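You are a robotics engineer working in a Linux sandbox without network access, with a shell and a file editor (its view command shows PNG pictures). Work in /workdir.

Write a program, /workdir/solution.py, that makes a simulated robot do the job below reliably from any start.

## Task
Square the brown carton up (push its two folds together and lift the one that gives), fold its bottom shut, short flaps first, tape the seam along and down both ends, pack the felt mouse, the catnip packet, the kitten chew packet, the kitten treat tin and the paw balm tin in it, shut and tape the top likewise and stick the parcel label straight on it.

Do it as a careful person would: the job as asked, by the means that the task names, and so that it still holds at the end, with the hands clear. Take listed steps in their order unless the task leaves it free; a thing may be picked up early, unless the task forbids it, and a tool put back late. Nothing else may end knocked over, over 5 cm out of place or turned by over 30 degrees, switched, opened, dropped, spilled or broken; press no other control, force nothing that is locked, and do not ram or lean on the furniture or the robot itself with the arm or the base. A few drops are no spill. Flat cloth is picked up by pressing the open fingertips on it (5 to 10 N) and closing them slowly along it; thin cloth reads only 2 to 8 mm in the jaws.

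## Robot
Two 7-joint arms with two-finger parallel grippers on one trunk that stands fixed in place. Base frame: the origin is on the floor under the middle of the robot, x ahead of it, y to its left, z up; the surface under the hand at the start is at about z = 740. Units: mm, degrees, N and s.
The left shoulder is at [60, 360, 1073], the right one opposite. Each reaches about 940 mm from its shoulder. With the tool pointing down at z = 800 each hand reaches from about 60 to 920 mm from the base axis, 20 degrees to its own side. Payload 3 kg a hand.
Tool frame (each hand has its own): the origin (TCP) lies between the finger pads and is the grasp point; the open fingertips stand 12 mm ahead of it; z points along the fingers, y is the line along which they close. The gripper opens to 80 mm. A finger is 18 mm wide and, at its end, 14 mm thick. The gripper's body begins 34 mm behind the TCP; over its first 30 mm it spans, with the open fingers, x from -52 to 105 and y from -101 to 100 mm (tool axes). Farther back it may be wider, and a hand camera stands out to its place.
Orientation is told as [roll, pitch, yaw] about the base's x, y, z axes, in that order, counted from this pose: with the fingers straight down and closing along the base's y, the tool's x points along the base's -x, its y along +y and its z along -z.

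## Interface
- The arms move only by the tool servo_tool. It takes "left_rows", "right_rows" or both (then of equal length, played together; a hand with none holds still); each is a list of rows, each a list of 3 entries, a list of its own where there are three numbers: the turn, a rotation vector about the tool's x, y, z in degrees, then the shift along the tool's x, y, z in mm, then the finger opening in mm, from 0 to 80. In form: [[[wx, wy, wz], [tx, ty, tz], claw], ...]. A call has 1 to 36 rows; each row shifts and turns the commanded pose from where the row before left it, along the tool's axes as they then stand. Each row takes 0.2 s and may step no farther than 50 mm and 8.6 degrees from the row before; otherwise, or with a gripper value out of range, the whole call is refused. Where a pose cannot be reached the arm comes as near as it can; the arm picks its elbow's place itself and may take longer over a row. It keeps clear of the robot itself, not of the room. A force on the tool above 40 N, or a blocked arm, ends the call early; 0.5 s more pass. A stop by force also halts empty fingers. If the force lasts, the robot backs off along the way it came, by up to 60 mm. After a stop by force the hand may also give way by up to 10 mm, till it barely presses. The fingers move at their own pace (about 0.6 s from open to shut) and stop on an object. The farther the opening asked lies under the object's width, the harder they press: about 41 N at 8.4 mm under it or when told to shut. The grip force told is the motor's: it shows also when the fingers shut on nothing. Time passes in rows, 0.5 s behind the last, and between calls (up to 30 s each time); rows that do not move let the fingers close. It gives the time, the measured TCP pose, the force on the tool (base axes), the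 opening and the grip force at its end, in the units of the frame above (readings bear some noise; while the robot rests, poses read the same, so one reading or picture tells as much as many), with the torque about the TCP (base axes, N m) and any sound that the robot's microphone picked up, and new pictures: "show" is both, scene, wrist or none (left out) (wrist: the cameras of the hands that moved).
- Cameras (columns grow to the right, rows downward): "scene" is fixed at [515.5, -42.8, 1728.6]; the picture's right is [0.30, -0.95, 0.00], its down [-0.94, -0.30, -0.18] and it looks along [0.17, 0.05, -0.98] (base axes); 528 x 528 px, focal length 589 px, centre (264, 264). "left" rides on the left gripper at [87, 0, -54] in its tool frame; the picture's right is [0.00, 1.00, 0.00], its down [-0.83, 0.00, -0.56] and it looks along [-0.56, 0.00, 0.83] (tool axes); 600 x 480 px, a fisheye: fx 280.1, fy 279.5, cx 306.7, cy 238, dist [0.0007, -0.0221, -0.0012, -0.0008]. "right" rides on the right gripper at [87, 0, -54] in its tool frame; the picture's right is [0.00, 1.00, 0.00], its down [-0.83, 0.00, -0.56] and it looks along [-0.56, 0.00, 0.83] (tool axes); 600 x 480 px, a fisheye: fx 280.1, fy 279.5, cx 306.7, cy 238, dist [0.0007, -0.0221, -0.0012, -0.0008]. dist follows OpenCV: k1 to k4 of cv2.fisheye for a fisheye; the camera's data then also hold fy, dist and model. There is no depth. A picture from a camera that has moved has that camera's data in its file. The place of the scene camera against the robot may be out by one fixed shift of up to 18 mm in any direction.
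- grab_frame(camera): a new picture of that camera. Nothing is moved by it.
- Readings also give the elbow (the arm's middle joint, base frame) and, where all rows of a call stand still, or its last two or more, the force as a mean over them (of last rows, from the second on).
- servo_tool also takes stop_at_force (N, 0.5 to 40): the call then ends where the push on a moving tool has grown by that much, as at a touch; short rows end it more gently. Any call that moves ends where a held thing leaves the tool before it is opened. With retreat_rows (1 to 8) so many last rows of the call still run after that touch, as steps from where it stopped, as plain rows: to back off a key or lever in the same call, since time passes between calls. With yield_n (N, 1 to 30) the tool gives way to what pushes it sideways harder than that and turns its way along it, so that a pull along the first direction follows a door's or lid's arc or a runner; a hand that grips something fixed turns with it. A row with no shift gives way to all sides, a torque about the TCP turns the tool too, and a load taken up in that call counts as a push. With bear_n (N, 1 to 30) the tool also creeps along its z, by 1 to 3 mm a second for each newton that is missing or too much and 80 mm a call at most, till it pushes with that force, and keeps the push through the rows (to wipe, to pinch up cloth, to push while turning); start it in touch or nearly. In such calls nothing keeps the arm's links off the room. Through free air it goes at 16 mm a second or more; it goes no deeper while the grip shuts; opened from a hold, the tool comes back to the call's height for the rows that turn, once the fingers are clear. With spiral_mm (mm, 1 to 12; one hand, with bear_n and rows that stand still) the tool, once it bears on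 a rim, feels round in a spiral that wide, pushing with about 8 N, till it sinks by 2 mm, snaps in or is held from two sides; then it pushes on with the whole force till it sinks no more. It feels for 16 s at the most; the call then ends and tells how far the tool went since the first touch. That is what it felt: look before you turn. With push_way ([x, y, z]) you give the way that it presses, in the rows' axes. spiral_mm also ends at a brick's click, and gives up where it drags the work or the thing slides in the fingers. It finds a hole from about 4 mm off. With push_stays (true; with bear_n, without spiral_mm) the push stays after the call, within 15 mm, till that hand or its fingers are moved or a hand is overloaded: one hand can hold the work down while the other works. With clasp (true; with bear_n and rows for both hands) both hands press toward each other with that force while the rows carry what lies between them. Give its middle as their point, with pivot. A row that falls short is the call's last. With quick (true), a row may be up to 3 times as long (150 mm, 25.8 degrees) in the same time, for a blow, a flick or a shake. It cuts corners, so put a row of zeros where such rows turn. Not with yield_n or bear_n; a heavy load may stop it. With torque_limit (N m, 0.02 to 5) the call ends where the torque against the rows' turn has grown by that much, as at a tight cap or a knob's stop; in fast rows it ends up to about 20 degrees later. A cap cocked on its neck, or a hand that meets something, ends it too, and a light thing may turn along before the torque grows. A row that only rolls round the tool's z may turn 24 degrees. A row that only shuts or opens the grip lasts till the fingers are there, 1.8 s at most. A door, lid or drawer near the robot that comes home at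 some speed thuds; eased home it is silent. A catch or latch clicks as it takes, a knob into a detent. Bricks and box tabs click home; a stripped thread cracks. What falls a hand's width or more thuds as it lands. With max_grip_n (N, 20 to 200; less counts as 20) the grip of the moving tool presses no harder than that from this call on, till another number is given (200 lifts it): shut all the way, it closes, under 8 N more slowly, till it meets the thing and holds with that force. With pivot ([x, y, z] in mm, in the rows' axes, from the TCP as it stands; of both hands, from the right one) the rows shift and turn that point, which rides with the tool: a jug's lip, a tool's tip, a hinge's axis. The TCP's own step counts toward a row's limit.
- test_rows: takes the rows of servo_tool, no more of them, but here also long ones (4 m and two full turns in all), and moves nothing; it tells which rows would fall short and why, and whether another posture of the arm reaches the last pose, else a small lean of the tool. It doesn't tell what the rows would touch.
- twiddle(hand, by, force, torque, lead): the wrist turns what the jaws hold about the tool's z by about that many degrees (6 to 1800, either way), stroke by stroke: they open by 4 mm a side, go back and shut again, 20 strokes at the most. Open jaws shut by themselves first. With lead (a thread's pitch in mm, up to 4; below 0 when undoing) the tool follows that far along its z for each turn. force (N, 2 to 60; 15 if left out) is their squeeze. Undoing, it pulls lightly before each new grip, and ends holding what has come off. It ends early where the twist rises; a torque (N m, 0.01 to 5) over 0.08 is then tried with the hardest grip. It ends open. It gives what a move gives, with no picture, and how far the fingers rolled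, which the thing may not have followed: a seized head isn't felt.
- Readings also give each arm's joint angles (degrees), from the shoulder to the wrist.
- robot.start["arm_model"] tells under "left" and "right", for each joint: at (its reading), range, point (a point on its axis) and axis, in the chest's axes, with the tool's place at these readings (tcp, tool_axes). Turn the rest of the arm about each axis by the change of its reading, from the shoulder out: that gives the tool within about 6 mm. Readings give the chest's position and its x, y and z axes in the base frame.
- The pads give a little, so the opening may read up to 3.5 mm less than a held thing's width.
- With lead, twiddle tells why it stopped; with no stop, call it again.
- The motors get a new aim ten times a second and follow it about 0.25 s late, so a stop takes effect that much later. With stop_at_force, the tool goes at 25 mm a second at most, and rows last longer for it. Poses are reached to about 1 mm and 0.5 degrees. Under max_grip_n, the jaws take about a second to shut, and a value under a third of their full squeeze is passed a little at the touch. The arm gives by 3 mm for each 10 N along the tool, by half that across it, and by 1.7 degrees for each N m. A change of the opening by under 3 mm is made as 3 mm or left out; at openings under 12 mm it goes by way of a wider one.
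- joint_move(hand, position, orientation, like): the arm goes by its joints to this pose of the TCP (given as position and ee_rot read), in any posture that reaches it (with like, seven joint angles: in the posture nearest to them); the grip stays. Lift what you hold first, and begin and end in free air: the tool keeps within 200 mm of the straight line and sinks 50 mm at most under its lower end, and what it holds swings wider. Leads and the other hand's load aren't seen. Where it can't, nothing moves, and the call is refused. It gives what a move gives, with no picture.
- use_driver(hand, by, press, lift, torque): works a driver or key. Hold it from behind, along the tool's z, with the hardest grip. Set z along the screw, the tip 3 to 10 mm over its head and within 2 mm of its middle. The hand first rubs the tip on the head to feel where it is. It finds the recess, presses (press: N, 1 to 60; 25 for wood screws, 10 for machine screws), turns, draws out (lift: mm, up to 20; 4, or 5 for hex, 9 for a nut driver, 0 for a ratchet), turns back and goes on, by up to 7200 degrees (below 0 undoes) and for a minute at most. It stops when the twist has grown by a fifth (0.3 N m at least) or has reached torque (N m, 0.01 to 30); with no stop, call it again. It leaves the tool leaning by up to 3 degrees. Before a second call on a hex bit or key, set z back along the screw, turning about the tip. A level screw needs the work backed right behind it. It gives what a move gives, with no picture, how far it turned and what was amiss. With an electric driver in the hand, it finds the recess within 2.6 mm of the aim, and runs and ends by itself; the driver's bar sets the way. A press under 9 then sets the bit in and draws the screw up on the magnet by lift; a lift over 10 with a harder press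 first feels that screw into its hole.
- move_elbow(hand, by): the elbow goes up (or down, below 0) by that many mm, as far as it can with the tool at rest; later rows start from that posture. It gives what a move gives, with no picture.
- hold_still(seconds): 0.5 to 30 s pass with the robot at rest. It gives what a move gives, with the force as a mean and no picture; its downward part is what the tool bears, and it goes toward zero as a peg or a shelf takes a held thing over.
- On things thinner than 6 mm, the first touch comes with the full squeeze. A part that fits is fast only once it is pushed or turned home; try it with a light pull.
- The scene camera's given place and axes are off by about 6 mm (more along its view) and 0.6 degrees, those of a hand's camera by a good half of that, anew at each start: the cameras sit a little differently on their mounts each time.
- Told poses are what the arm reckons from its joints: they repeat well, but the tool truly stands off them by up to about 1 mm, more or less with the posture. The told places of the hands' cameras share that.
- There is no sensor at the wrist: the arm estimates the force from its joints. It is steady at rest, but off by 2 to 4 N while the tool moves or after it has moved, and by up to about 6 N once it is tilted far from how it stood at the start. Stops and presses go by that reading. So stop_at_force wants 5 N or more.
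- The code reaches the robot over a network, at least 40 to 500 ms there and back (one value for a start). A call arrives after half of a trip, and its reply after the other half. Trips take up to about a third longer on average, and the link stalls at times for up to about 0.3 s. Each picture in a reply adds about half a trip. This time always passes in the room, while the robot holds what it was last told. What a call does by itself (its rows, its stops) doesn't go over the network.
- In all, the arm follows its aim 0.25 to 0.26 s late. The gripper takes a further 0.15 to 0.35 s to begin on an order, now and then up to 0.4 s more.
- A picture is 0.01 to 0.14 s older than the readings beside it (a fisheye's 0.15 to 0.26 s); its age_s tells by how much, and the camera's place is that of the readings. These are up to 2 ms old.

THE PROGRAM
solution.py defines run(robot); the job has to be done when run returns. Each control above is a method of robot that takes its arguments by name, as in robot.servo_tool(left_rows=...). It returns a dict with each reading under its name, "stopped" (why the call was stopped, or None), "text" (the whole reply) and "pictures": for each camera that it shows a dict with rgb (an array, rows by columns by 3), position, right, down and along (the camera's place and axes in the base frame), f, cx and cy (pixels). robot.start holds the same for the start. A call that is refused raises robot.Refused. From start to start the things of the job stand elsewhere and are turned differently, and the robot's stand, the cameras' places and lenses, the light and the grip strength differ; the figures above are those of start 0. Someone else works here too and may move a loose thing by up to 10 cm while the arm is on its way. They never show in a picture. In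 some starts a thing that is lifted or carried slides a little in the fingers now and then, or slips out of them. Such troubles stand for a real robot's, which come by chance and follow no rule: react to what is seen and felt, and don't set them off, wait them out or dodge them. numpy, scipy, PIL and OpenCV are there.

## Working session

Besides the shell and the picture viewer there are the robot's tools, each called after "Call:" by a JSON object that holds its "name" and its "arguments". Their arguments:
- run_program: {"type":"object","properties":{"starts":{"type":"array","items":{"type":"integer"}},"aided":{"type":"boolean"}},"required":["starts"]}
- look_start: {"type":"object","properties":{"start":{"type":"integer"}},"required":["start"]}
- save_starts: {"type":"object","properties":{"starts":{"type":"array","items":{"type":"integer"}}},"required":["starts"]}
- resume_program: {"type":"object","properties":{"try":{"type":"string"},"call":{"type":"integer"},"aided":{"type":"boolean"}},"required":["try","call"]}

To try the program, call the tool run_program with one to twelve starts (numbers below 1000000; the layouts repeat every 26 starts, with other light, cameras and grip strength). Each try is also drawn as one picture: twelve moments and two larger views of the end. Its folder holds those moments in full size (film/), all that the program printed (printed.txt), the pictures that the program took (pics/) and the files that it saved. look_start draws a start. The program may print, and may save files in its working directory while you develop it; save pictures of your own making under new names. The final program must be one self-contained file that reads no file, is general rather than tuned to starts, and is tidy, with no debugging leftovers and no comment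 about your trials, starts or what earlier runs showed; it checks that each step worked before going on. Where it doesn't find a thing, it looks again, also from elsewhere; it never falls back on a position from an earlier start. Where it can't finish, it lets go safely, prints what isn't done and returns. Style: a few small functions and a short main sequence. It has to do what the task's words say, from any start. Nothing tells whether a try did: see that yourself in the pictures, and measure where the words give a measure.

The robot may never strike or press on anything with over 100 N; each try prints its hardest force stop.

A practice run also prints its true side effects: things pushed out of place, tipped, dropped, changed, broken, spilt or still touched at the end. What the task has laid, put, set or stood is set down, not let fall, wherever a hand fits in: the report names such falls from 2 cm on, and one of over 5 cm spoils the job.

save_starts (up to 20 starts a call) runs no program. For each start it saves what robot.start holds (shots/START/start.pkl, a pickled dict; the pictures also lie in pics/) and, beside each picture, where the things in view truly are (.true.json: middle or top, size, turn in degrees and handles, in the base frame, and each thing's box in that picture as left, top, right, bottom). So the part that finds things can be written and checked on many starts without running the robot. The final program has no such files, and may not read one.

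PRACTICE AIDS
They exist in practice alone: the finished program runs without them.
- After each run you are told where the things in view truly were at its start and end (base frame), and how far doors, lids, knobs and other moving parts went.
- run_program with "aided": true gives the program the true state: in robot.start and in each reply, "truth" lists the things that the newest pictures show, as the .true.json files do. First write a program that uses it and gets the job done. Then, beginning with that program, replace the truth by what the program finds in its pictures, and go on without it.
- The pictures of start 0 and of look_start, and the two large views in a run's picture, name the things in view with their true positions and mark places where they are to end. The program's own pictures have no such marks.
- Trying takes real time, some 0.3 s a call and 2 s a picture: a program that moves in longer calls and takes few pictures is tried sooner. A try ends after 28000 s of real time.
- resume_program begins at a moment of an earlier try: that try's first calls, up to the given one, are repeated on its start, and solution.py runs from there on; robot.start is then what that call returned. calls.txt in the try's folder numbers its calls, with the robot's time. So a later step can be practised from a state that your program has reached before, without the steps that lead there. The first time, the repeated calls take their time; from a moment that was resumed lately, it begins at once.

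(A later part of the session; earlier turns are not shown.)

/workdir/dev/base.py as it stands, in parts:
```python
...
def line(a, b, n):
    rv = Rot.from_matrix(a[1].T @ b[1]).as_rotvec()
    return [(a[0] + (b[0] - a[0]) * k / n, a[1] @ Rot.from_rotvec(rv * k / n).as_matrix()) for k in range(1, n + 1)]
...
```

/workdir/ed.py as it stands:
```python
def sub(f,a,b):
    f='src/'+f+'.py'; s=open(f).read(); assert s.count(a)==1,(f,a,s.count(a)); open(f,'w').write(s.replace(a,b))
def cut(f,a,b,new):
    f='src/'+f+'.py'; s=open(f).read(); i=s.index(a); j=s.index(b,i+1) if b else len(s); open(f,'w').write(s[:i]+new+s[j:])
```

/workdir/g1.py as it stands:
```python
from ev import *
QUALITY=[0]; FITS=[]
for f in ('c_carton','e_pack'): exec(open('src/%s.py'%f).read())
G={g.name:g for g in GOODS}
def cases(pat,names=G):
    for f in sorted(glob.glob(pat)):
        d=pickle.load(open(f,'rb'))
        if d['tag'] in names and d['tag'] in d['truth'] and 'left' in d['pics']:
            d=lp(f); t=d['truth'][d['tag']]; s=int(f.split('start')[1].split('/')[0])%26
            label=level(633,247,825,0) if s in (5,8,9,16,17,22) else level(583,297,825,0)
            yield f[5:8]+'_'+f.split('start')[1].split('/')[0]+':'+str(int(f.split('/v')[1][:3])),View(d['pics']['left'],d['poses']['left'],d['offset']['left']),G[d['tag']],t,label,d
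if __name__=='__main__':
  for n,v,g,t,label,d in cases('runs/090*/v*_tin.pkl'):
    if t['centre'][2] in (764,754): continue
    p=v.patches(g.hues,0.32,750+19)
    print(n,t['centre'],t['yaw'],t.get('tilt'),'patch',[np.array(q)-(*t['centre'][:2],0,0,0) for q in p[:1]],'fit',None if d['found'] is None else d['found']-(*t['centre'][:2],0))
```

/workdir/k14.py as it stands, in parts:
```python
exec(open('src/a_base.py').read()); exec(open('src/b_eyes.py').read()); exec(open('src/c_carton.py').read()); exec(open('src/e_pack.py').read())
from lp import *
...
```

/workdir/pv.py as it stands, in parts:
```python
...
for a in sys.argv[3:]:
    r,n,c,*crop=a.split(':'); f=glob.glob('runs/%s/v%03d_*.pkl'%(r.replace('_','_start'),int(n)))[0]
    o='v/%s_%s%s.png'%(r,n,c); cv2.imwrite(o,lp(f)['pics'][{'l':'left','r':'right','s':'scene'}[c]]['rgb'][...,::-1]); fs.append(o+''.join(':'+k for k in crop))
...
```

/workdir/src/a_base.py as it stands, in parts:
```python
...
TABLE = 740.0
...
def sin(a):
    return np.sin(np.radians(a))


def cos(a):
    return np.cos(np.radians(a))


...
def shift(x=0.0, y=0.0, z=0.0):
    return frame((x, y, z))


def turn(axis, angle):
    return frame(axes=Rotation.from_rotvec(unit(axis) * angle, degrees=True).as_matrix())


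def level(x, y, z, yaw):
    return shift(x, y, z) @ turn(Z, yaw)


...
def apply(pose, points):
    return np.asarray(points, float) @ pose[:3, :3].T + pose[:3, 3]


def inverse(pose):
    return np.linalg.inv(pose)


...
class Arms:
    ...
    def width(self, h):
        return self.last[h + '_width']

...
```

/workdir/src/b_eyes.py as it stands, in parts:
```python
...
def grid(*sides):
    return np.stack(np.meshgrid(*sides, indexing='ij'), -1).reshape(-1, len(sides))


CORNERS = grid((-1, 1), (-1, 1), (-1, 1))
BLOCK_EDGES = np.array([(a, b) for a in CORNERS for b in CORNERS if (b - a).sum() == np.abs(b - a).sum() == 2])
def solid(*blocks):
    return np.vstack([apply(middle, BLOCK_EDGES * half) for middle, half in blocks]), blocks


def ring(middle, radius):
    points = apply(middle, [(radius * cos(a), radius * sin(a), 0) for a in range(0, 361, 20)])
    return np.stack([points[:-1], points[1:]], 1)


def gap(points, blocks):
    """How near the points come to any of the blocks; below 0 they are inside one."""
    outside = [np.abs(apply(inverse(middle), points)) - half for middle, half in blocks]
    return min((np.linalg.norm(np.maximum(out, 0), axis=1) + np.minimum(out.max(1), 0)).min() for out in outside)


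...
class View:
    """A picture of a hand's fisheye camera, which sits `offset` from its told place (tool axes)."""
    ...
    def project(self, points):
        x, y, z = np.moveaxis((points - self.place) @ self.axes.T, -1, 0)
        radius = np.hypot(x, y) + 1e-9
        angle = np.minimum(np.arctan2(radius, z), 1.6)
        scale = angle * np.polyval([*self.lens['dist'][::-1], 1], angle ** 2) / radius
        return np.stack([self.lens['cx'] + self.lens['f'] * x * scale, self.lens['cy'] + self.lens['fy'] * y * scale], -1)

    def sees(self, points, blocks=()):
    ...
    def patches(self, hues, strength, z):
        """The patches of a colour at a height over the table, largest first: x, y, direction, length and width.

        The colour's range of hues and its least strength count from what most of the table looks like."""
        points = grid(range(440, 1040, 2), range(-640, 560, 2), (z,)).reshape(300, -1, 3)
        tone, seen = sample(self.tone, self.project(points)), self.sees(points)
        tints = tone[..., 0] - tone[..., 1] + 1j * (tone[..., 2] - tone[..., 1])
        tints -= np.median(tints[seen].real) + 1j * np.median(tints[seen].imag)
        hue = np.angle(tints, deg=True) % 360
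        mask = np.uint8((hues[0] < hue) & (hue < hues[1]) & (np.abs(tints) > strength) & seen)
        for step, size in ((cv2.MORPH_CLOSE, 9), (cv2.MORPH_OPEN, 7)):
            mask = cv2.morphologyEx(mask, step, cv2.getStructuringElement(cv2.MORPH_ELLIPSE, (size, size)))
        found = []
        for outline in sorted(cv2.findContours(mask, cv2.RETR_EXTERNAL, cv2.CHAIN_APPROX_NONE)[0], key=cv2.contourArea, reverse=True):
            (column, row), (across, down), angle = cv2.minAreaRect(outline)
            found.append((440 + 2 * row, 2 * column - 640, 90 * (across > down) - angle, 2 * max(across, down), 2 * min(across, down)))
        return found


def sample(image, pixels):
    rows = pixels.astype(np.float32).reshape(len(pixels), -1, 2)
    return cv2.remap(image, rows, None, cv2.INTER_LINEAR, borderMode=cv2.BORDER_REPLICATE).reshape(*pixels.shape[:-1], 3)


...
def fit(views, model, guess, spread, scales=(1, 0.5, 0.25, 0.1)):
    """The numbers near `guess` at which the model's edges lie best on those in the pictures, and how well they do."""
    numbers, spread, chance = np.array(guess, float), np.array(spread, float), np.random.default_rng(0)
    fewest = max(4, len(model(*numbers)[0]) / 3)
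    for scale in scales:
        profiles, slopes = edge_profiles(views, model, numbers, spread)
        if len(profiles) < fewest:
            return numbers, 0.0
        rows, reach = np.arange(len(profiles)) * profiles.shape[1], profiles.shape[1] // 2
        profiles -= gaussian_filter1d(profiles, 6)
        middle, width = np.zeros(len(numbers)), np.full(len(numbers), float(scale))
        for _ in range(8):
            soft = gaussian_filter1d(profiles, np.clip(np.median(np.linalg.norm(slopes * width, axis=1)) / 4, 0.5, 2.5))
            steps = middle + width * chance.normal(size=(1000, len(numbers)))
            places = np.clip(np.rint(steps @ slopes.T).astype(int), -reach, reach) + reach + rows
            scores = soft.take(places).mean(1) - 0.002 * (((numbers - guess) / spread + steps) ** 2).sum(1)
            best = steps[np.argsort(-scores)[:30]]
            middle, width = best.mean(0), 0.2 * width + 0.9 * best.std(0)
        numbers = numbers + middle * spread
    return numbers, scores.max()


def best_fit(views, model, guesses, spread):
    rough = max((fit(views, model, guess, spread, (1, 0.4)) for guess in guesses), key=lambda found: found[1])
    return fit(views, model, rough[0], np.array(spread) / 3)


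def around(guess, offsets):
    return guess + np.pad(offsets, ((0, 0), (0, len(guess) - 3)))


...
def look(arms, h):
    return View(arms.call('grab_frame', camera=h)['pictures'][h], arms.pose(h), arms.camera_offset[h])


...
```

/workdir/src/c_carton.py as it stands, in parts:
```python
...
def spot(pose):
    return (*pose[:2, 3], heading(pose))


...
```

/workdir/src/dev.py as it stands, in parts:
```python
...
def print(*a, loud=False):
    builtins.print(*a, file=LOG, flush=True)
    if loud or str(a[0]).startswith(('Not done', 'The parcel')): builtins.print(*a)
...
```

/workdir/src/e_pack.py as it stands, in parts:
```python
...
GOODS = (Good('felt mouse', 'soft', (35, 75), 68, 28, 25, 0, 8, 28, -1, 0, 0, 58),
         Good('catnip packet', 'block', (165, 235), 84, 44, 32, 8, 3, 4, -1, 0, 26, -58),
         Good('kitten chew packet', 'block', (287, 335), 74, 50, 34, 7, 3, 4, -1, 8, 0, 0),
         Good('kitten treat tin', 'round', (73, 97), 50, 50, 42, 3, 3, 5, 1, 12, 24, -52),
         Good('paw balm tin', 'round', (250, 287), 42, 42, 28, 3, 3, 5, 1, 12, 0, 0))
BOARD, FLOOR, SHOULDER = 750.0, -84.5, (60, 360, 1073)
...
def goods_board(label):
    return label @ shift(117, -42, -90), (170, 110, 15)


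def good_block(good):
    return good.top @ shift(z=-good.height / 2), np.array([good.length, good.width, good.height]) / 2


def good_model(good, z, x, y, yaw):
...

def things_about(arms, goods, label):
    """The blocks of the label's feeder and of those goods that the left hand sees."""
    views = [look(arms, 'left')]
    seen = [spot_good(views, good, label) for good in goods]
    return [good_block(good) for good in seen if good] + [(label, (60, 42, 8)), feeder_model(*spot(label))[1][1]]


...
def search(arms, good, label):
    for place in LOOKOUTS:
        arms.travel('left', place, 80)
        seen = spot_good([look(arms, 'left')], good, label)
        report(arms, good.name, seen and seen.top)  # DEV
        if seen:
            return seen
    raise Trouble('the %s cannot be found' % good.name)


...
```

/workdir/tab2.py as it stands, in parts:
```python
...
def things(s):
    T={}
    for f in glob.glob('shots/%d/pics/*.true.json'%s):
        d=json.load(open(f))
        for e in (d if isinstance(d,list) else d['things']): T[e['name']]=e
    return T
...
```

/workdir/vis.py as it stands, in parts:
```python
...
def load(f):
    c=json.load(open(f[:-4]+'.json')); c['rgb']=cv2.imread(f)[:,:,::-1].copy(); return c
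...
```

View /workdir/v/a.png

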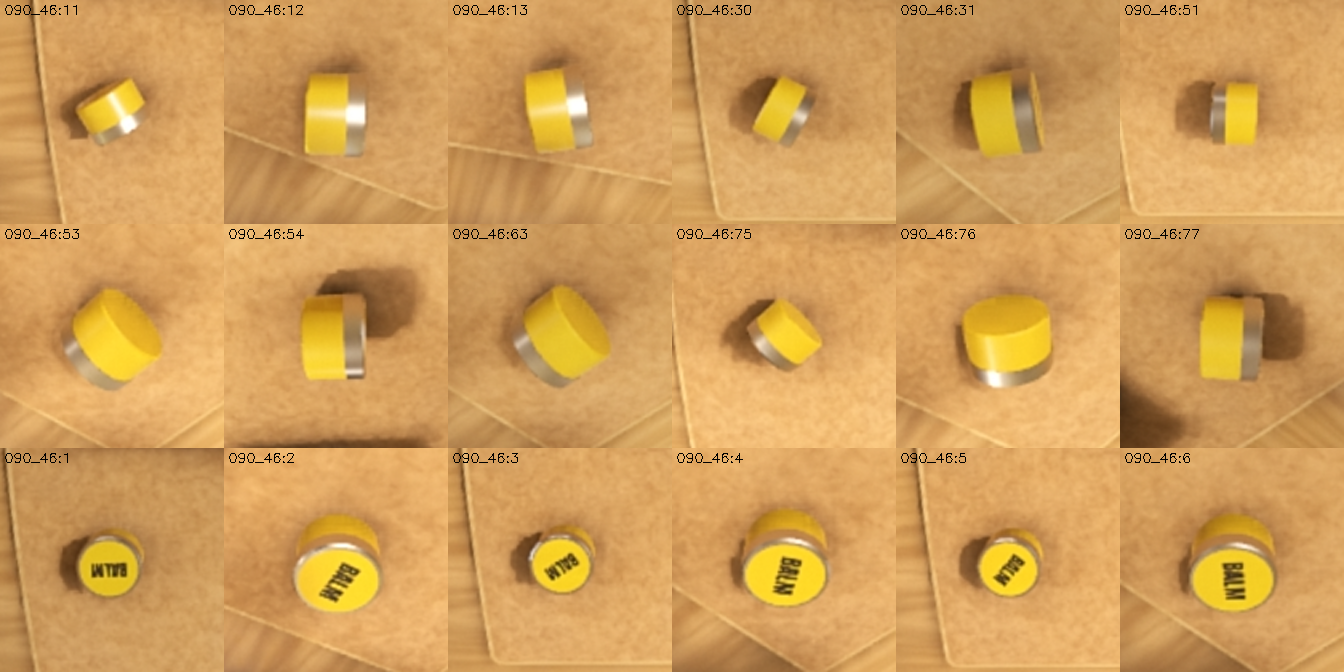

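```bash
cd /workdir && cp -r src old/src_090 && cat > e1.py <<'E'
from ed import *
sub('src/b_eyes.py','''"""The patches of a colour at a height over the table, largest first: x, y, direction, length and width.
''','''"""The patches of a colour at a height over the table, largest first.
''')
sub('src/b_eyes.py','''            found.append((440 + 2 * row, 2 * column - 640, 90 * (across > down) - angle, 2 * max(across, down), 2 * min(across, down)))
''','''            found.append(Patch(440 + 2 * row, 2 * column - 640, 90 * (across > down) - angle, 2 * max(across, down), 2 * min(across, down),
                               points[outline[:, 0, 1], outline[:, 0, 0]]))
''')
sub('src/b_eyes.py','''CORNERS = grid(''','''Patch = namedtuple('Patch', 'x y yaw length width outline')
CORNERS = grid(''')
E
python3 e1.py; cat > g3.py <<'E'
from g1 import *
ROSE = np.array([(cos(a), sin(a), 0) for a in range(0, 360, 15)])
def match_outline(view, patch, model):
    def trial(yaw):
        rays = model(patch.x, patch.y, yaw)[0][:, 0:2].reshape(-1,3) - view.place
        shadow = view.place + rays * (patch.outline[0, 2] - view.place[2]) / rays[:, 2:]
        beyond = (patch.outline @ ROSE.T).max(0) - (shadow @ ROSE.T).max(0)
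        way = 2 * beyond @ ROSE / len(ROSE)
        return np.sqrt(np.mean((beyond - ROSE @ way) ** 2)), (patch.x + way[0], patch.y + way[1], yaw)
    return min(map(trial, range(0, 180, 5)))
def allfits(v,good,label):
    patches = [(patch, base) for base in (BOARD, TABLE) for patch in v.patches(good.hues, 0.32, base + 0.6 * good.height)[:4]
               if patch[0] > 465 and -300 < patch[1] < 510 and patch[3] < 130
               and (gap([(*patch[:2], TABLE)], [goods_board(label)]) < 0) == (base == BOARD)]
    out=[]
    for k,way in enumerate((good, good._replace(width=good.height, height=good.width))):
        for patch, base in patches:
            model=partial(good_model, way, base + way.height)
            mis,guess=match_outline(v,patch,model)
            f,q=best_fit([v],model,[guess],(4,4,5))
            out.append((k,mis,np.array(guess),f,q))
    return out
if __name__=='__main__':
  import sys
  from multiprocessing import Pool
  def job(f):
    R=[]
    for n,v,g,t,label,d in cases(f):
        if g.shape=='soft': continue
        R.append((n,g.name,t,allfits(v,g,label),d['found']))
    return R
  fs=sorted(sum([glob.glob('runs/%s*/v*_%s.pkl'%(r,k)) for r in ('077','078','079','08?','090') for k in ('tin','packet')],[]))
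  print(len(fs))
  R=sum(Pool(8).map(job,fs),[]); pickle.dump(R,open('g3.pkl','wb'))
E
nproc; time python3 g3.py
```

```text
2
334Traceback (most recent call last):
  File "/workdir/e1.py", line 2, in <module>
    sub('src/b_eyes.py','''"""The patches of a colour at a height over the table, largest first: x, y, direction, length and width.
    ~~~^^^^^^^^^^^^^^^^^^^^^^^^^^^^^^^^^^^^^^^^^^^^^^^^^^^^^^^^^^^^^^^^^^^^^^^^^^^^^^^^^^^^^^^^^^^^^^^^^^^^^^^^^^^^^^^^^^^^^^^^^^^^
    ''','''"""The patches of a colour at a height over the table, largest first.
    ^^^^^^^^^^^^^^^^^^^^^^^^^^^^^^^^^^^^^^^^^^^^^^^^^^^^^^^^^^^^^^^^^^^^^^^^^^^^
    ''')
    ^^^^
  File "/workdir/ed.py", line 2, in sub
    f='src/'+f+'.py'; s=open(f).read(); assert s.count(a)==1,(f,a,s.count(a)); open(f,'w').write(s.replace(a,b))
                        ~~~~^^^
FileNotFoundError: [Errno 2] No such file or directory: 'src/src/b_eyes.py.py'
multiprocessing.pool.RemoteTraceback: 
"""
Traceback (most recent call last):
  File "/workdir/g3.py", line 30, in job
    R.append((n,g.name,t,allfits(v,g,label),d['found']))
                         ~~~~~~~^^^^^^^^^^^
  File "/workdir/g3.py", line 19, in allfits
    mis,guess=match_outline(v,patch,model)
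              ~~~~~~~~~~~~~^^^^^^^^^^^^^^^
  File "/workdir/g3.py", line 10, in match_outline
    return min(map(trial, range(0, 180, 5)))
  File "/workdir/g3.py", line 5, in trial
    rays = model(patch.x, patch.y, yaw)[0][:, 0:2].reshape(-1,3) - view.place
                 ^^^^^^^
AttributeError: 'tuple' object has no attribute 'x'
"""

The above exception was the direct cause of the following exception:

Traceback (most recent call last):
  File "/workdir/g3.py", line 34, in <module>
    R=sum(Pool(8).map(job,fs),[]); pickle.dump(R,open('g3.pkl','wb'))
          ~~~~~~~~~~~^^^^^^^^
AttributeError: 'tuple' object has no attribute 'x'

real	0m1.625s
user	0m2.465s
sys	0m0.644s
```

```bash
cd /workdir && cat ed.py; sed -i "s#'src/b_eyes.py'#'b_eyes'#" e1.py && python3 e1.py; sed -i 's/Pool(8)/Pool(2)/' g3.py; export OMP_NUM_THREADS=1; time python3 g3.py; cat > g4.py <<'E'
import pickle,numpy as np
np.set_printoptions(precision=1,suppress=True)
R=pickle.load(open('g3.pkl','rb'))
for name in sorted({r[1] for r in R}):
  for lying in (0,1):
    rows=[]
    for n,g,t,fits,old in R:
        if g!=name or (45<t.get('tilt',0)<135)!=lying: continue
        c=np.array(t['centre'][:2])
        ok=[f for f in fits if f[0]==lying and np.linalg.norm(f[2][:2]-c)<30]
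        if not ok: print('  none',n,t['centre'],t.get('tilt')); continue
        f=min(ok,key=lambda f:f[1]); o=[h for h in fits if h[0]!=lying and np.linalg.norm(h[2][:2]-c)<30]; o=min(o,key=lambda f:f[1]) if o else (0,9,0,0,0)
        rows.append((f[1],np.linalg.norm(f[2][:2]-c),abs((f[2][2]-t['yaw']+90)%180-90),np.linalg.norm(f[3][:2]-c),abs((f[3][2]-t['yaw']+90)%180-90),100*f[4],o[1],100*o[4],o[1]-f[1],100*(f[4]-o[4])))
    if rows:
        print(name,'lying' if lying else '',len(rows),'mis, err, yawerr, fit err, yawerr, q | other mis, q, dmis, dq')
        for p in (0,10,50,90,100): print('   ',p,np.percentile(rows,p,axis=0))
E
python3 g4.py
```

```text
def sub(f,a,b):
    f='src/'+f+'.py'; s=open(f).read(); assert s.count(a)==1,(f,a,s.count(a)); open(f,'w').write(s.replace(a,b))
def cut(f,a,b,new):
    f='src/'+f+'.py'; s=open(f).read(); i=s.index(a); j=s.index(b,i+1) if b else len(s); open(f,'w').write(s[:i]+new+s[j:])
334
catnip packet  44 mis, err, yawerr, fit err, yawerr, q | other mis, q, dmis, dq
    0 [ 2.6  0.2  2.   0.2  0.   8.9  3.8  9.1 -0.4 -0.2]
    10 [ 2.9  0.5  2.   0.5  0.1 27.1  4.  16.8  0.1  5.5]
    50 [ 3.7  1.3  2.   1.   0.4 29.5  4.8 22.   1.1  7.2]
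    90 [ 4.6  3.1  3.   2.8  1.4 31.9  6.6 25.4  2.1 10.2]
    100 [13.7  5.8 17.  13.3 14.6 33.  14.3 26.   5.6 18.8]
catnip packet lying 3 mis, err, yawerr, fit err, yawerr, q | other mis, q, dmis, dq
    0 [ 1.5  3.1  1.   5.   0.7 14.   2.7 11.6  0.6 -0.8]
    10 [ 1.6  3.5  1.   5.1  0.7 15.3  2.8 12.   0.7  1.2]
    50 [ 1.9  4.8  1.   5.3  0.8 20.8  3.2 13.6  1.2  9.2]
    90 [ 2.4  5.7  3.4  6.3  6.8 24.5  3.2 14.6  1.2 11.3]
    100 [ 2.6  6.   4.   6.6  8.3 25.4  3.2 14.8  1.2 11.9]
  none 087_49:31 [752.0, 315.0, 767.0] 0
  none 087_49:32 [752.0, 315.0, 767.0] 0
  none 087_50:39 [752.0, 315.0, 767.0] 0
  none 087_50:40 [752.0, 315.0, 767.0] 0
kitten chew packet  46 mis, err, yawerr, fit err, yawerr, q | other mis, q, dmis, dq
    0 [ 2.7  0.1  1.   0.3  0.   6.3  2.4  6.  -2.1 -4. ]
    10 [ 3.1  0.5  2.   0.4  0.1 10.1  4.6  8.4 -2.   1.2]
    50 [ 3.6  2.4  3.   1.7  0.5 27.6  7.7 16.1  1.5  9.8]
    90 [15.1 21.1 33.  23.  21.9 32.1 13.1 21.4  4.5 17.5]
    100 [16.3 25.  48.  25.2 44.3 35.7 14.4 25.   4.8 19.5]
  none 077_29:37 [567.0, 13.0, 761.0] 180
  none 077_29:42 [565.0, 12.0, 761.0] 180
  none 077_29:47 [564.0, 12.0, 761.0] 180
  none 077_44:37 [550.0, 117.0, 761.0] 180
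  none 077_44:44 [528.0, -45.0, 768.0] 180
  none 077_44:45 [528.0, -45.0, 768.0] 180
  none 077_44:46 [528.0, -45.0, 768.0] 180
  none 077_44:49 [528.0, -45.0, 768.0] 180
  none 077_44:50 [528.0, -45.0, 768.0] 180
  none 077_44:51 [528.0, -45.0, 768.0] 180
  none 077_46:47 [522.0, -57.0, 768.0] 0
  none 077_46:52 [522.0, -57.0, 768.0] 0
  none 077_46:57 [522.0, -57.0, 768.0] 0
  none 077_47:38 [522.0, -52.0, 768.0] 0
  none 077_47:39 [522.0, -52.0, 768.0] 0
  none 077_47:40 [522.0, -52.0, 768.0] 0
  none 077_47:43 [522.0, -52.0, 768.0] 0
  none 077_47:44 [522.0, -52.0, 768.0] 0
  none 077_47:45 [522.0, -52.0, 768.0] 0
  none 077_47:48 [522.0, -52.0, 768.0] 0
  none 077_47:49 [522.0, -52.0, 768.0] 0
  none 077_47:50 [522.0, -52.0, 768.0] 0
  none 077_48:39 [524.0, -48.0, 768.0] 0
  none 077_48:40 [524.0, -48.0, 768.0] 0
  none 077_48:41 [524.0, -48.0, 768.0] 0
  none 077_48:44 [524.0, -48.0, 768.0] 0
  none 077_48:45 [524.0, -48.0, 768.0] 0
  none 077_48:46 [524.0, -48.0, 768.0] 0
  none 077_48:49 [524.0, -48.0, 768.0] 0
  none 077_48:50 [524.0, -48.0, 768.0] 0
  none 077_48:51 [524.0, -48.0, 768.0] 0
kitten treat tin  69 mis, err, yawerr, fit err, yawerr, q | other mis, q, dmis, dq
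    0 [  3.    3.1   0.    0.    0.    2.6   2.5   0.  -12.3 -20.7]
    10 [ 5.1  8.6  5.   0.6  5.1 10.7  3.   0.  -8.1  3.5]
    50 [ 6.2 11.5 60.   1.4 60.  24.3  3.4  0.  -2.9 23.8]
    90 [11.2 19.3 90.  10.2 90.  29.9  5.5 19.  -0.7 29.1]
    100 [15.7 25.9 90.  27.1 90.  31.7 30.1 30.3 26.8 31.7]
  none 087_46:47 [690.0, 454.0, 754.0] 0
  none 087_46:48 [690.0, 454.0, 754.0] 0
  none 087_46:50 [690.0, 454.0, 754.0] 0
  none 087_46:53 [690.0, 454.0, 754.0] 0
  none 087_46:54 [690.0, 454.0, 754.0] 0
  none 087_46:56 [690.0, 454.0, 754.0] 0
  none 087_46:59 [690.0, 454.0, 754.0] 0
  none 087_46:65 [690.0, 454.0, 754.0] 0
  none 087_46:66 [690.0, 454.0, 754.0] 0
  none 087_46:68 [690.0, 454.0, 754.0] 0
paw balm tin  80 mis, err, yawerr, fit err, yawerr, q | other mis, q, dmis, dq
    0 [ 0.8  1.3  1.   0.1  1.   0.   1.8  0.  -3.3  0. ]
    10 [ 1.2  2.2 25.5  0.5 24.6 16.9  2.2  0.  -1.8  4.4]
    50 [ 3.2  6.  51.5  1.4 51.5 20.6  2.8  9.4  0.1 15.5]
    90 [ 4.3  8.5 89.   4.  89.  28.8  3.9 14.5  1.6 27.4]
    100 [ 8.5 11.5 90.   7.4 90.  29.5 22.9 15.5 14.4 29.3]
paw balm tin lying 37 mis, err, yawerr, fit err, yawerr, q | other mis, q, dmis, dq
    0 [  4.6   3.3   0.    0.6   0.    0.    1.1   4.4  -3.5 -15.5]
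    10 [  5.2   4.8   1.    1.4   1.    0.    4.5   5.6  -1.6 -12.1]
    50 [ 6.1  6.   4.   5.9  3.4  0.   5.1  8.8 -0.9 -6.4]
    90 [ 6.7  7.2  7.6  7.4  5.4 25.7  5.6 13.4 -0.3 13.6]
    100 [ 6.9  7.6 80.   8.2 80.6 35.5  6.  16.9 -0.1 28.1]
real	0m16.200s
user	0m27.478s
sys	0m3.533s
```

```bash
cd /workdir && cat > g2.py <<'E'
from g1 import *
import sys
ims=[]
for a in sys.argv[1:]:
    r,k=a.split(':')
    for n,v,g,t,label,d in cases('runs/%s/v%03d_*.pkl'%(r.replace('_','_start'),int(k))):
        im=v.lens['rgb'][...,::-1].copy()
        for p in v.patches(g.hues,0.32,750+0.6*g.height):
            for x,y in v.project(p.outline[::3].astype(float)).round().astype(int): im[y,x]=(0,255,0)
        x,y=np.clip(v.project(np.array(t['centre'])).astype(int),70,(530,410)); im=cv2.resize(im[y-70:y+70,x-70:x+70],None,fx=1.6,fy=1.6,interpolation=cv2.INTER_CUBIC)
        cv2.putText(im,n,(4,14),0,0.45,(0,0,0),1); ims.append(im)
while len(ims)%6: ims.append(ims[0]*0)
cv2.imwrite('v/a.png',np.vstack([np.hstack(ims[i:i+6]) for i in range(0,len(ims),6)]))
E
grep -h "SEE.*\(chew\|treat\|catnip\)" runs/087_start49/log.txt | cut -c1-200; python3 g2.py 087_49:{28,29,31,32,34,35,36,37} 087_50:{39,40} 087_46:{47,48,50,53} 087_29:{53,54,55,56,57,58} 077_29:37 077_44:{37,44} 077_46:47
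```

```text
SEE 26 #233 t=492 catnip packet [834.  311.9 -88.9] q0.26 err [-2.  -1.1] (1, 834, 312, -89, 0.26) (1, 751, 315, -93, 0.22) 
SEE 27 #237 t=498 catnip packet [835.5 312.9 -88.3] q0.28 err [-0.5 -0.1] (1, 835, 313, -88, 0.28) (0.8, 830, 323, -87, 0.22) 
SEE 30 #264 t=548 kitten chew packet None q0.13 err  (1, 834, 192, -32, 0.23) (1, 754, 214, 18, 0.19) 
SEE 31 #266 t=552 kitten chew packet None q0.13 err  (1, 759, 298, 36, 0.13) (0.8, 731, 290, -33, 0.1) 
SEE 32 #268 t=555 kitten chew packet [758.1 291.8  90.2] q0.20 err [  6.1 -23.2] (1, 758, 292, 90, 0.2) (0.8, 765, 296, 88, 0.18) 
SEE 33 #272 t=562 kitten chew packet [752.  314.5  86.9] q0.27 err [-0.  -0.5] (1, 752, 314, 87, 0.27) (0.8, 761, 328, 87, 0.18) 
SEE 34 #276 t=566 kitten chew packet [751.7 315.   86.6] q0.30 err [-0.3  0. ] (1, 752, 315, 87, 0.3) (0.8, 749, 325, 85, 0.21) 
SEE 37 #299 t=606 kitten treat tin [834.  191.8 -34.5] q0.22 err [-2.  -1.2] (1, 834, 192, -34, 0.22) (1, 755, 216, -71, 0.18) 
SEE 38 #303 t=612 kitten treat tin [835.5 192.3 -45. ] q0.24 err [-0.5 -0.7] (1, 836, 192, -45, 0.24) (0.8, 830, 191, 57, 0.16) 
```

View /workdir/v/a.png

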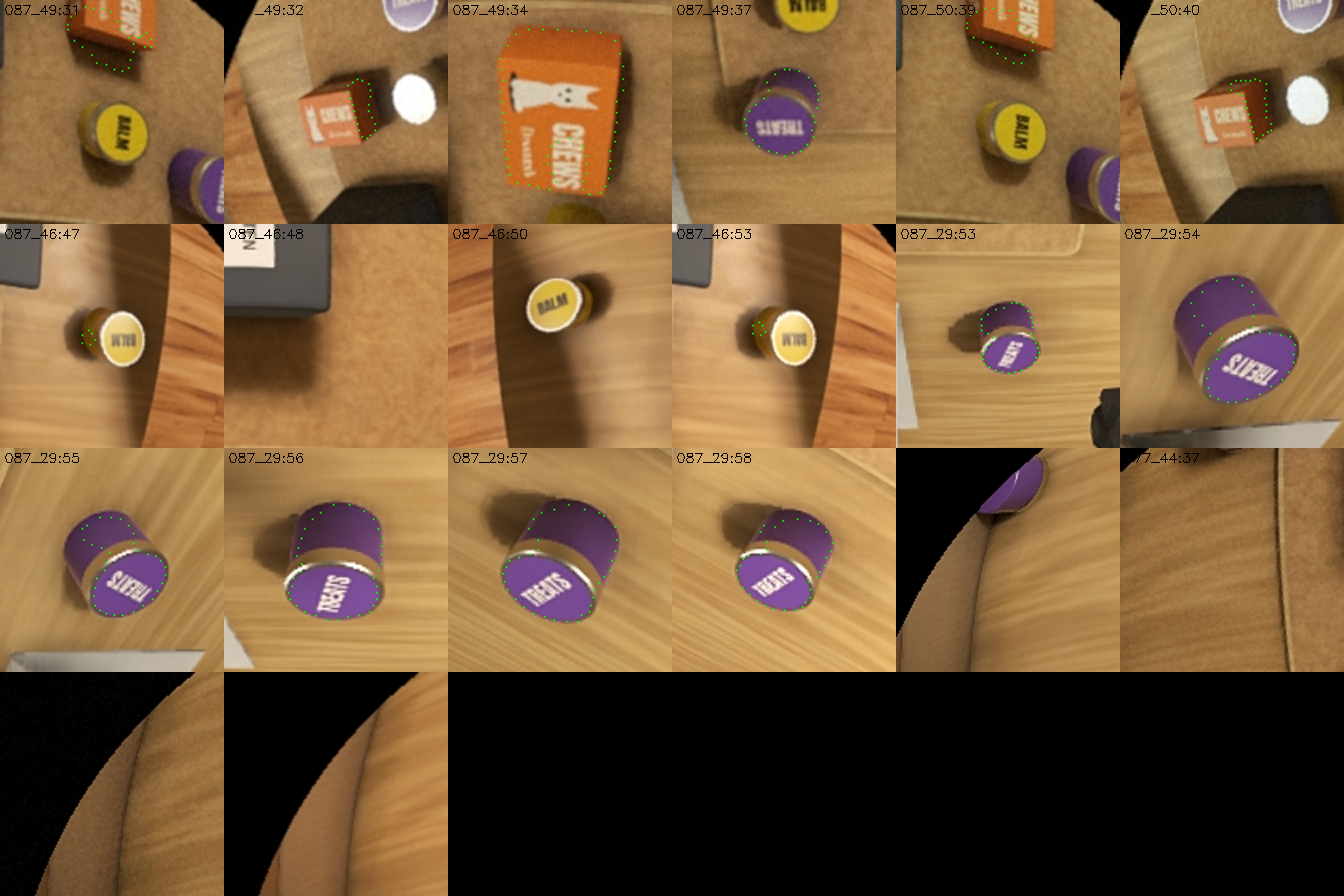

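```bash
cd /workdir && ls shots | wc -l; ls shots/1 shots/1/pics; cat > g5.py <<'E'
from g1 import *
import json
def allviews():
    for f in sorted(glob.glob('shots/*/start.pkl'),key=lambda f:int(f.split('/')[1])):
        s=pickle.load(open(f,'rb')); T={}
        for j in glob.glob(f[:-9]+'pics/*.true.json'):
            J=json.load(open(j)); J=J if isinstance(J,list) else next(v for v in J.values() if isinstance(v,list))
            T.update({e['name']:e for e in J})
        yield 's'+f.split('/')[1],View(s['pictures']['left'],np.eye(4)),T
    for f in sorted(sum([glob.glob('runs/%s*/v*_%s.pkl'%(r,k)) for r in ('077','078','079','08?','09?') for k in ('tin','packet','mouse')],[])):
        d=lp(f)
        if 'left' in d['pics']: yield f[5:8]+'_'+f.split('start')[1].split('/')[0]+':'+str(int(f.split('/v')[1][:3])),View(d['pics']['left'],d['poses']['left'],d['offset']['left']),d['truth']
def hsv(rgb):
    r,g,b=np.moveaxis(rgb.astype(float),-1,0); c=(r-(g+b)/2)+1j*(g-b)*0.866
    return np.angle(c,deg=True),np.abs(c)/(rgb.max(-1)+10)
if __name__=='__main__':
  D={g:[] for g in G}; tb=[]
  for n,v,T in allviews():
    P=grid(range(440,1040,6),range(-640,560,6),(750,)); P=P[v.sees(P)]
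    c=np.exp(sample(v.tone,v.project(P)))-10; h,s=hsv(c); h0,s0=np.median(h),np.median(s); tb.append((h0,s0))
    for g in GOODS:
        t=T.get(g.name)
        if t and t['centre'][1]>100 and not t.get('tilt',0)>5:
            k=0.3 if g.shape!='soft' else 0.15
            P=apply(level(*t['centre'],t['yaw']),grid(np.linspace(-k,k,9)*g.width,np.linspace(-k,k,9)*g.width,(g.height/2*(g.shape!='soft'),)))
            if v.sees(P).all():
                c=np.exp(sample(v.tone,v.project(P)))-10; h,s=hsv(c); i=s>=np.median(s)
                D[g.name].append((np.median((h[i]-h0+180)%360-180),np.median(s[i]),np.median(s[i])/s0,np.median(c[i].max(1)),n))
  print('table',np.percentile(tb,(0,10,50,90,100),axis=0).T*[[1],[100]])
  for g,r in D.items():
    a=np.array([x[:4] for x in r]); print(g,len(r)); print(np.percentile(a,(0,1,3,10,50,90,97,99,100),axis=0).T*[[1],[100],[100],[1]])
  im=np.full((500,1300,3),255,np.uint8)
  for (g,r),col in zip(D.items(),((200,100,255),(0,160,0),(0,100,255),(160,0,120),(0,190,190))):
    for x in r: cv2.circle(im,(int(650+x[0]*4),int(490-x[1]*480)),2,col,-1)
  for a in range(-160,161,10): cv2.line(im,(650+4*a,490),(650+4*a,500 if a else 0),(0,0,0)); cv2.putText(im,str(a),(640+4*a,485),0,0.3,(0,0,0))
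  cv2.imwrite('v/a.png',im)
E
python3 g5.py
```

```text
38
shots/1:
pics
start.pkl

shots/1/pics:
000_left.json
000_left.png
000_left.true.json
000_right.json
000_right.png
000_right.true.json
000_scene.json
000_scene.png
000_scene.true.json
table [[29.  31.5 33.7 35.9 38.7]
 [26.6 42.6 44.7 47.2 50.4]]
felt mouse 130
[[-51.  -44.8 -43.5 -42.3 -38.2 -34.7 -32.8  -8.7   5.1]
 [  9.   17.   32.6  33.3  36.7  40.8  42.   42.6  43. ]
 [ 22.5  51.4  72.7  75.4  81.4  91.9  93.2  95.6  96.9]
 [ 73.9  75.6  78.8  89.7 168.6 202.1 213.6 222.8 243.2]]
catnip packet 167
[[  4.1  30.9  60.4  69.7  76.5  80.2  81.4  83.2  83.5]
 [ 24.3  30.1  34.3  36.8  41.   42.9  44.2  44.5  44.9]
 [ 68.5  73.6  78.8  84.1  91.2  96.9 104.8 109.7 109.8]
 [ 89.2  94.3  98.5 110.4 133.3 149.9 162.  170.3 175.6]]
kitten chew packet 221
[[-11.3 -11.2 -11.   -9.7  -7.7  -4.6  -3.5  -2.3  -2. ]
 [ 17.8  40.5  58.7  60.6  63.5  67.9  69.3  69.6  69.8]
 [ 66.7  89.4 128.4 135.2 141.  155.2 159.1 167.5 168.4]
 [ 36.1 145.9 156.8 177.5 208.2 229.3 239.8 244.2 250.5]]
kitten treat tin 300
[[-117.8 -116.5 -115.9 -114.9 -107.5  -24.7   -3.2   -1.5   -0.2]
 [  16.3   17.1   22.2   25.3   38.8   40.5   41.2   41.4   41.5]
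 [  38.5   40.6   49.5   57.9   84.6   95.7  106.9  111.5  123.9]
 [  39.9   43.4   50.6   67.1  117.6  139.8  148.7  157.8  164.5]]
paw balm tin 390
[[  7.1   7.4   8.9  13.6  15.7  17.   17.9  19.2  75.6]
 [  0.9  48.7  58.3  67.   75.9  77.2  77.9  78.4  79. ]
 [  2.1 104.5 129.4 157.  169.2 177.7 183.4 190.7 231.9]
 [ 97.3 104.4 116.9 156.8 200.1 225.4 237.7 254.1 254.7]]
```

View /workdir/v/a.png

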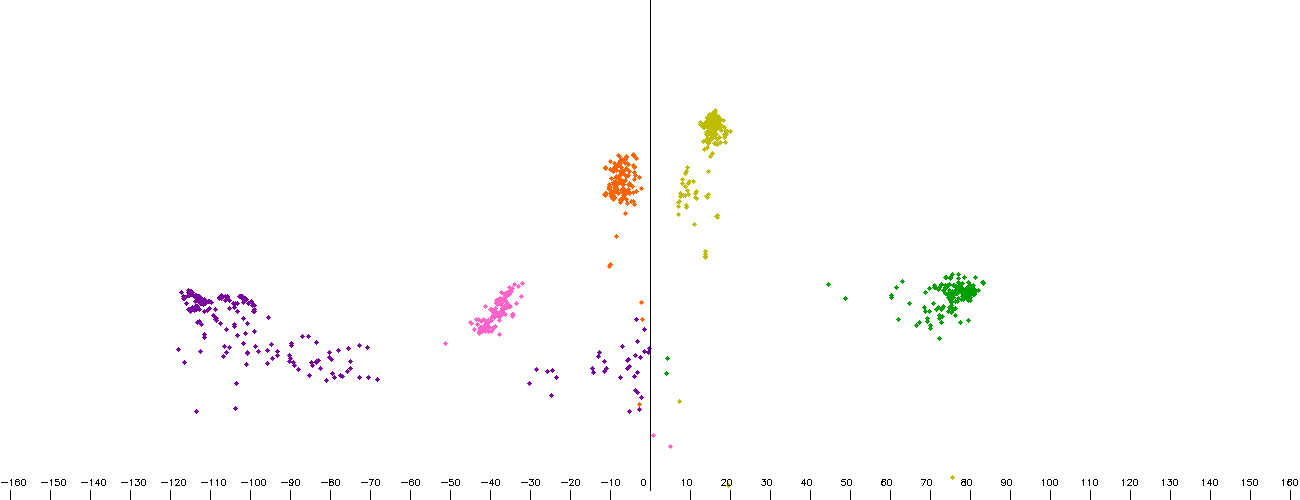

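```bash
cd /workdir && python3 - <<'E'
s=open('g3.py').read()
s=s.replace("def allfits",'''def good_model(good, z, eye, x, y, yaw):
    middle, half = good_block(good._replace(top=level(x, y, z, yaw)))
    if good.shape == 'block':
        return solid((middle, half))
    radius, end = half[0], half.min()
    middle = middle @ turn(X, 90 * (good.width < good.length))
    middle = middle @ turn(Z, np.angle(apply(inverse(middle), eye) @ (1, 1j, 0), deg=True))
    second = (end - 8, radius) if good.width < good.length else (end, radius - 2)
    rings = [ring(middle @ shift(z=z), size) for z, size in ((end, radius + 0.5), second, (-end, radius))]
    sides = apply(middle, grid((0,), (-radius, radius), (-end, end))).reshape(2, 2, 3)
    return np.vstack(rings + [sides]), [(middle, (radius * cos(a), radius * sin(a), end)) for a in (15, 45, 75)]
def allfits''')
s=s.replace("base + way.height)","base + way.height, v.place)").replace("best_fit([v],model,[guess],(4,4,5))","best_fit([v],model,around(guess,grid((0,),(0,),(0,180))),(6,6,6))")
open('g3.py','w').write(s)
E
export OMP_NUM_THREADS=1; time python3 g3.py; python3 g4.py | grep -v none
```

```text
334
catnip packet  44 mis, err, yawerr, fit err, yawerr, q | other mis, q, dmis, dq
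    0 [ 2.6  0.2  2.   0.3  0.   8.5  3.8  8.2 -0.4  0.3]
    10 [ 2.9  0.5  2.   0.5  0.1 27.3  4.  16.8  0.1  5.1]
    50 [ 3.7  1.3  2.   1.1  0.4 29.7  4.8 22.4  1.1  7.3]
    90 [ 4.6  3.1  3.   3.   1.2 32.3  6.6 25.1  2.1 10.3]
    100 [13.7  5.8 17.  20.8 17.  33.  14.3 26.   5.6 20.1]
catnip packet lying 3 mis, err, yawerr, fit err, yawerr, q | other mis, q, dmis, dq
    0 [ 1.5  3.1  1.   1.5  0.8 16.9  2.7 11.3  0.6  1.9]
    10 [ 1.6  3.5  1.   2.1  0.8 17.6  2.8 11.8  0.7  3.4]
    50 [ 1.9  4.8  1.   4.6  1.  20.8  3.2 13.5  1.2  9.5]
    90 [ 2.4  5.7  3.4  6.1  1.7 24.5  3.2 14.7  1.2 11.4]
    100 [ 2.6  6.   4.   6.5  1.9 25.4  3.2 15.   1.2 11.9]
kitten chew packet  46 mis, err, yawerr, fit err, yawerr, q | other mis, q, dmis, dq
    0 [ 2.7  0.1  1.   0.1  0.   5.5  2.4  3.3 -2.1 -4.4]
    10 [ 3.1  0.5  2.   0.4  0.  10.7  4.6  8.  -2.   3.5]
    50 [ 3.6  2.4  3.   1.7  0.4 27.9  7.7 17.   1.5 10.1]
    90 [15.1 21.1 33.  23.  21.3 32.3 13.1 21.9  4.5 13.1]
    100 [16.3 25.  48.  26.2 43.2 35.7 14.4 25.2  4.8 16.7]
kitten treat tin  68 mis, err, yawerr, fit err, yawerr, q | other mis, q, dmis, dq
    0 [ 1.8  0.3  0.   0.1  0.  20.4  2.6  0.  -1.4  2.8]
    10 [ 2.1  0.6  8.5  0.7  8.3 23.   3.1  0.   0.1  8.3]
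    50 [ 2.6  1.5 58.   1.8 58.1 25.6  3.5 12.8  0.8 14. ]
    90 [ 5.5  3.8 75.   2.9 75.3 30.5  5.8 16.6  1.1 24.9]
    100 [18.7 19.7 90.   4.2 90.  31.4 17.6 21.   1.5 27.1]
paw balm tin  82 mis, err, yawerr, fit err, yawerr, q | other mis, q, dmis, dq
    0 [ 1.1  0.1  0.   0.1  0.1  0.   1.9  0.  -0.9 -1.7]
    10 [ 2.   0.6 10.   0.6 10.1 16.5  2.4  9.8  0.2  3. ]
    50 [ 2.7  1.6 55.   1.6 55.  20.7  3.1 12.   0.5 10.3]
    90 [ 3.8  4.2 79.   3.  79.2 26.7  4.4 13.2  0.6 15.1]
    100 [20.  26.3 90.  20.9 89.8 28.  23.1 15.4  5.6 24.7]
paw balm tin lying 37 mis, err, yawerr, fit err, yawerr, q | other mis, q, dmis, dq
    0 [  4.8   3.5   0.    0.4   0.    0.    4.5   5.9  -0.3 -12.4]
    10 [ 5.4  4.9  1.   1.1  0.3  0.   6.   7.2  0.5 -8.1]
    50 [ 6.3  6.2  4.   2.   1.7 26.4  7.   8.6  0.7 18.1]
    90 [ 7.   7.3  6.   5.7  4.  31.8  7.7 12.1  0.9 23.2]
    100 [ 7.1  7.7 75.   7.7 82.4 33.4  7.8 13.7  1.1 26.1]
real	0m21.879s
user	0m39.016s
sys	0m3.152s
```

```bash
cd /workdir && cp old/src_090/b_eyes.py src/b_eyes.py && cat > e1.py <<'E'
from ed import *
sub('b_eyes','''def ring(middle, radius):
    points = apply(middle, [(radius * cos(a), radius * sin(a), 0) for a in range(0, 361, 20)])''','''def ring(middle, radius, step=20):
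    points = apply(middle, [(radius * cos(a), radius * sin(a), 0) for a in range(0, 361, step)])''')
cut('e_pack','def good_model','def things_about','''def good_model(good, z, eye, x, y, yaw):
    middle, half = good_block(good._replace(top=level(x, y, z, yaw)))
    if good.shape == 'block':
        return solid((middle, half))
    radius, end, lying = half[0] + 0.5, half.min(), good.width < good.length
    middle = middle @ turn(X, 90 * lying)
    middle = middle @ turn(Z, np.angle(apply(inverse(middle), eye) @ (1, 1j, 0), deg=True))
    lid = (end - 8, radius) if lying else (end, radius - 2)
    rings = [ring(middle @ shift(z=z), size, 30) for z, size in ((end, radius + 0.5), lid, (-end, radius))]
    sides = apply(middle, grid((0,), (-radius, radius), (-end, end))).reshape(2, 2, 3)
    return np.vstack(rings + [sides]), [(middle, (radius * cos(a) - 1, radius * sin(a) - 1, end)) for a in (15, 45, 75)]


def spot_good(view, good, label):
    """The thing as it stands, or lies on its side, on its board or on the table. The mouse is told by its colour alone.

    As glare may hide a colour, a thing that was seen before is also sought where it was then."""
    patches = [(patch, base) for base in (BOARD, TABLE) for patch in view.patches(good.hues, 0.32, base + 0.6 * good.height)[:4]
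               if patch[0] > 465 and -300 < patch[1] < 510 and patch[3] < 130
               and (gap([(*patch[:2], TABLE)], [goods_board(label)]) < 0) == (base == BOARD)]
    if good.shape == 'soft':
        return next((good._replace(top=level(*patch[:2], base + good.height, patch[2]))
                     for patch, base in patches if 55 < patch[3] < 85 and 20 < patch[4] < 40), None)
    if good.top is not None:
        patches.append((spot(good.top), good.top[2, 3] - good.height))
    best, least = None, 0.14
    for width, height in ((good.width, good.height), (good.height, good.width)):
        way = good._replace(width=width, height=height)
        offsets = (grid(range(-26, 27, 13), range(-26, 27, 13), (0, 90)) if good.shape == 'block'
                   else grid((0,), (0,), range(0, 360, 15)) if width < height else grid((-8, 8), (-8, 8), (0,)))
        for patch, base in patches:
            (x, y, yaw), quality = best_fit([view], partial(good_model, way, base + height, view.place), around(patch[:3], offsets), (6, 6, 7))
            quality *= 0.85 if width < height else 1
            FITS.append((int(width < height), round(x), round(y), round(yaw), round(float(quality), 2)))  # DEV
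            if quality > least:
                best, least = way._replace(top=level(x, y, base + height, yaw)), quality
    QUALITY[0] = least  # DEV
    return best


''')
sub('e_pack','''    views = [look(arms, 'left')]
    seen = [spot_good(views, good, label) for good in goods]''','''    view = look(arms, 'left')
    seen = [spot_good(view, good, label) for good in goods]''')
sub('e_pack',"spot_good([look(arms, 'left')], good, label)","spot_good(look(arms, 'left'), good, label)")
E
python3 e1.py; cat > g3.py <<'E'
from g5 import *
from multiprocessing import Pool
def job(a):
    n,v,T=a; R=[]
    s=int(n[1:] if n[0]=='s' else n.split('_')[1].split(':')[0])%26
    label=level(633,247,825,0) if s in (5,8,9,16,17,22) else level(583,297,825,0)
    for g in GOODS:
        t=T.get(g.name); FITS.clear(); t0=time.process_time(); f=spot_good(v,g,label); t0=time.process_time()-t0
        vis=t and v.sees(np.array(t['centre'])+CORNERS*(g.width/2,g.width/2,g.height/2)).all() and t['centre'][1]>60
        R.append((n,g.name,t,vis,f and (np.array(spot(f.top)),f.width<f.height,QUALITY[0]),t0))
    return R
if __name__=='__main__':
    A=list(allviews()); A=[a for i,a in enumerate(A) if a[0][0]=='s' or a[0][:3] in ('087','090') or i%3==0]
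    R=sum(Pool(2).map(job,A),[]); pickle.dump(R,open('g3.pkl','wb'))
E
cat > g4.py <<'E'
import pickle,numpy as np
np.set_printoptions(precision=1,suppress=True)
R=pickle.load(open('g3.pkl','rb'))
for name in sorted({r[1] for r in R}):
    rows=[];miss=[];bad=[]
    for n,g,t,vis,f,t0 in R:
        if g!=name: continue
        if not f:
            if vis: miss.append(n)
            continue
        e=np.linalg.norm(f[0][:2]-t['centre'][:2]) if t else 999; lying=t and 45<t.get('tilt',0)<135
        ye=abs((f[0][2]-t['yaw']+90)%180-90) if t and (lying or 'tin' not in name) else 0
        if e>9 or f[1]!=lying or ye>10: bad.append('%s%s(e%d %s y%d q%.2f)'%(n,'' if vis else '*',e,'way' if f[1]!=lying else '',ye,f[2]))
        else: rows.append((e,ye,100*f[2],t0))
    print(name,len(rows),np.percentile(rows,(0,10,50,90,100),axis=0).T.tolist().__repr__()[:0],*np.percentile(rows,(0,10,50,90,100),axis=0).T); print('  miss',*miss); print('  bad',*bad)
E
export OMP_NUM_THREADS=1; time python3 g3.py; python3 g4.py
```

```text
catnip packet 98  [0.3 0.6 2.1 6.4 8.8] [0.  0.1 0.5 1.6 4.2] [15.5 22.2 26.5 30.1 32.2] [0.5 0.6 0.6 1.3 2. ]
  miss s5 s16
  bad s6(e18  y4 q0.17) s9(e14  y2 q0.23) s10(e9  y0 q0.23) s22(e9  y4 q0.20) s25(e28  y84 q0.18) s156(e23  y1 q0.20) 082_49:4*(e52  y4 q0.24)
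real	4m23.092s
user	7m57.659s
sys	0m4.299s
Traceback (most recent call last):
  File "/workdir/g4.py", line 15, in <module>
    print(name,len(rows),np.percentile(rows,(0,10,50,90,100),axis=0).T.tolist().__repr__()[:0],*np.percentile(rows,(0,10,50,90,100),axis=0).T); print('  miss',*miss); print('  bad',*bad)
                         ~~~~~~~~~~~~~^^^^^^^^^^^^^^^^^^^^^^^^^^^^^^
IndexError: index -1 is out of bounds for axis 0 with size 0
```

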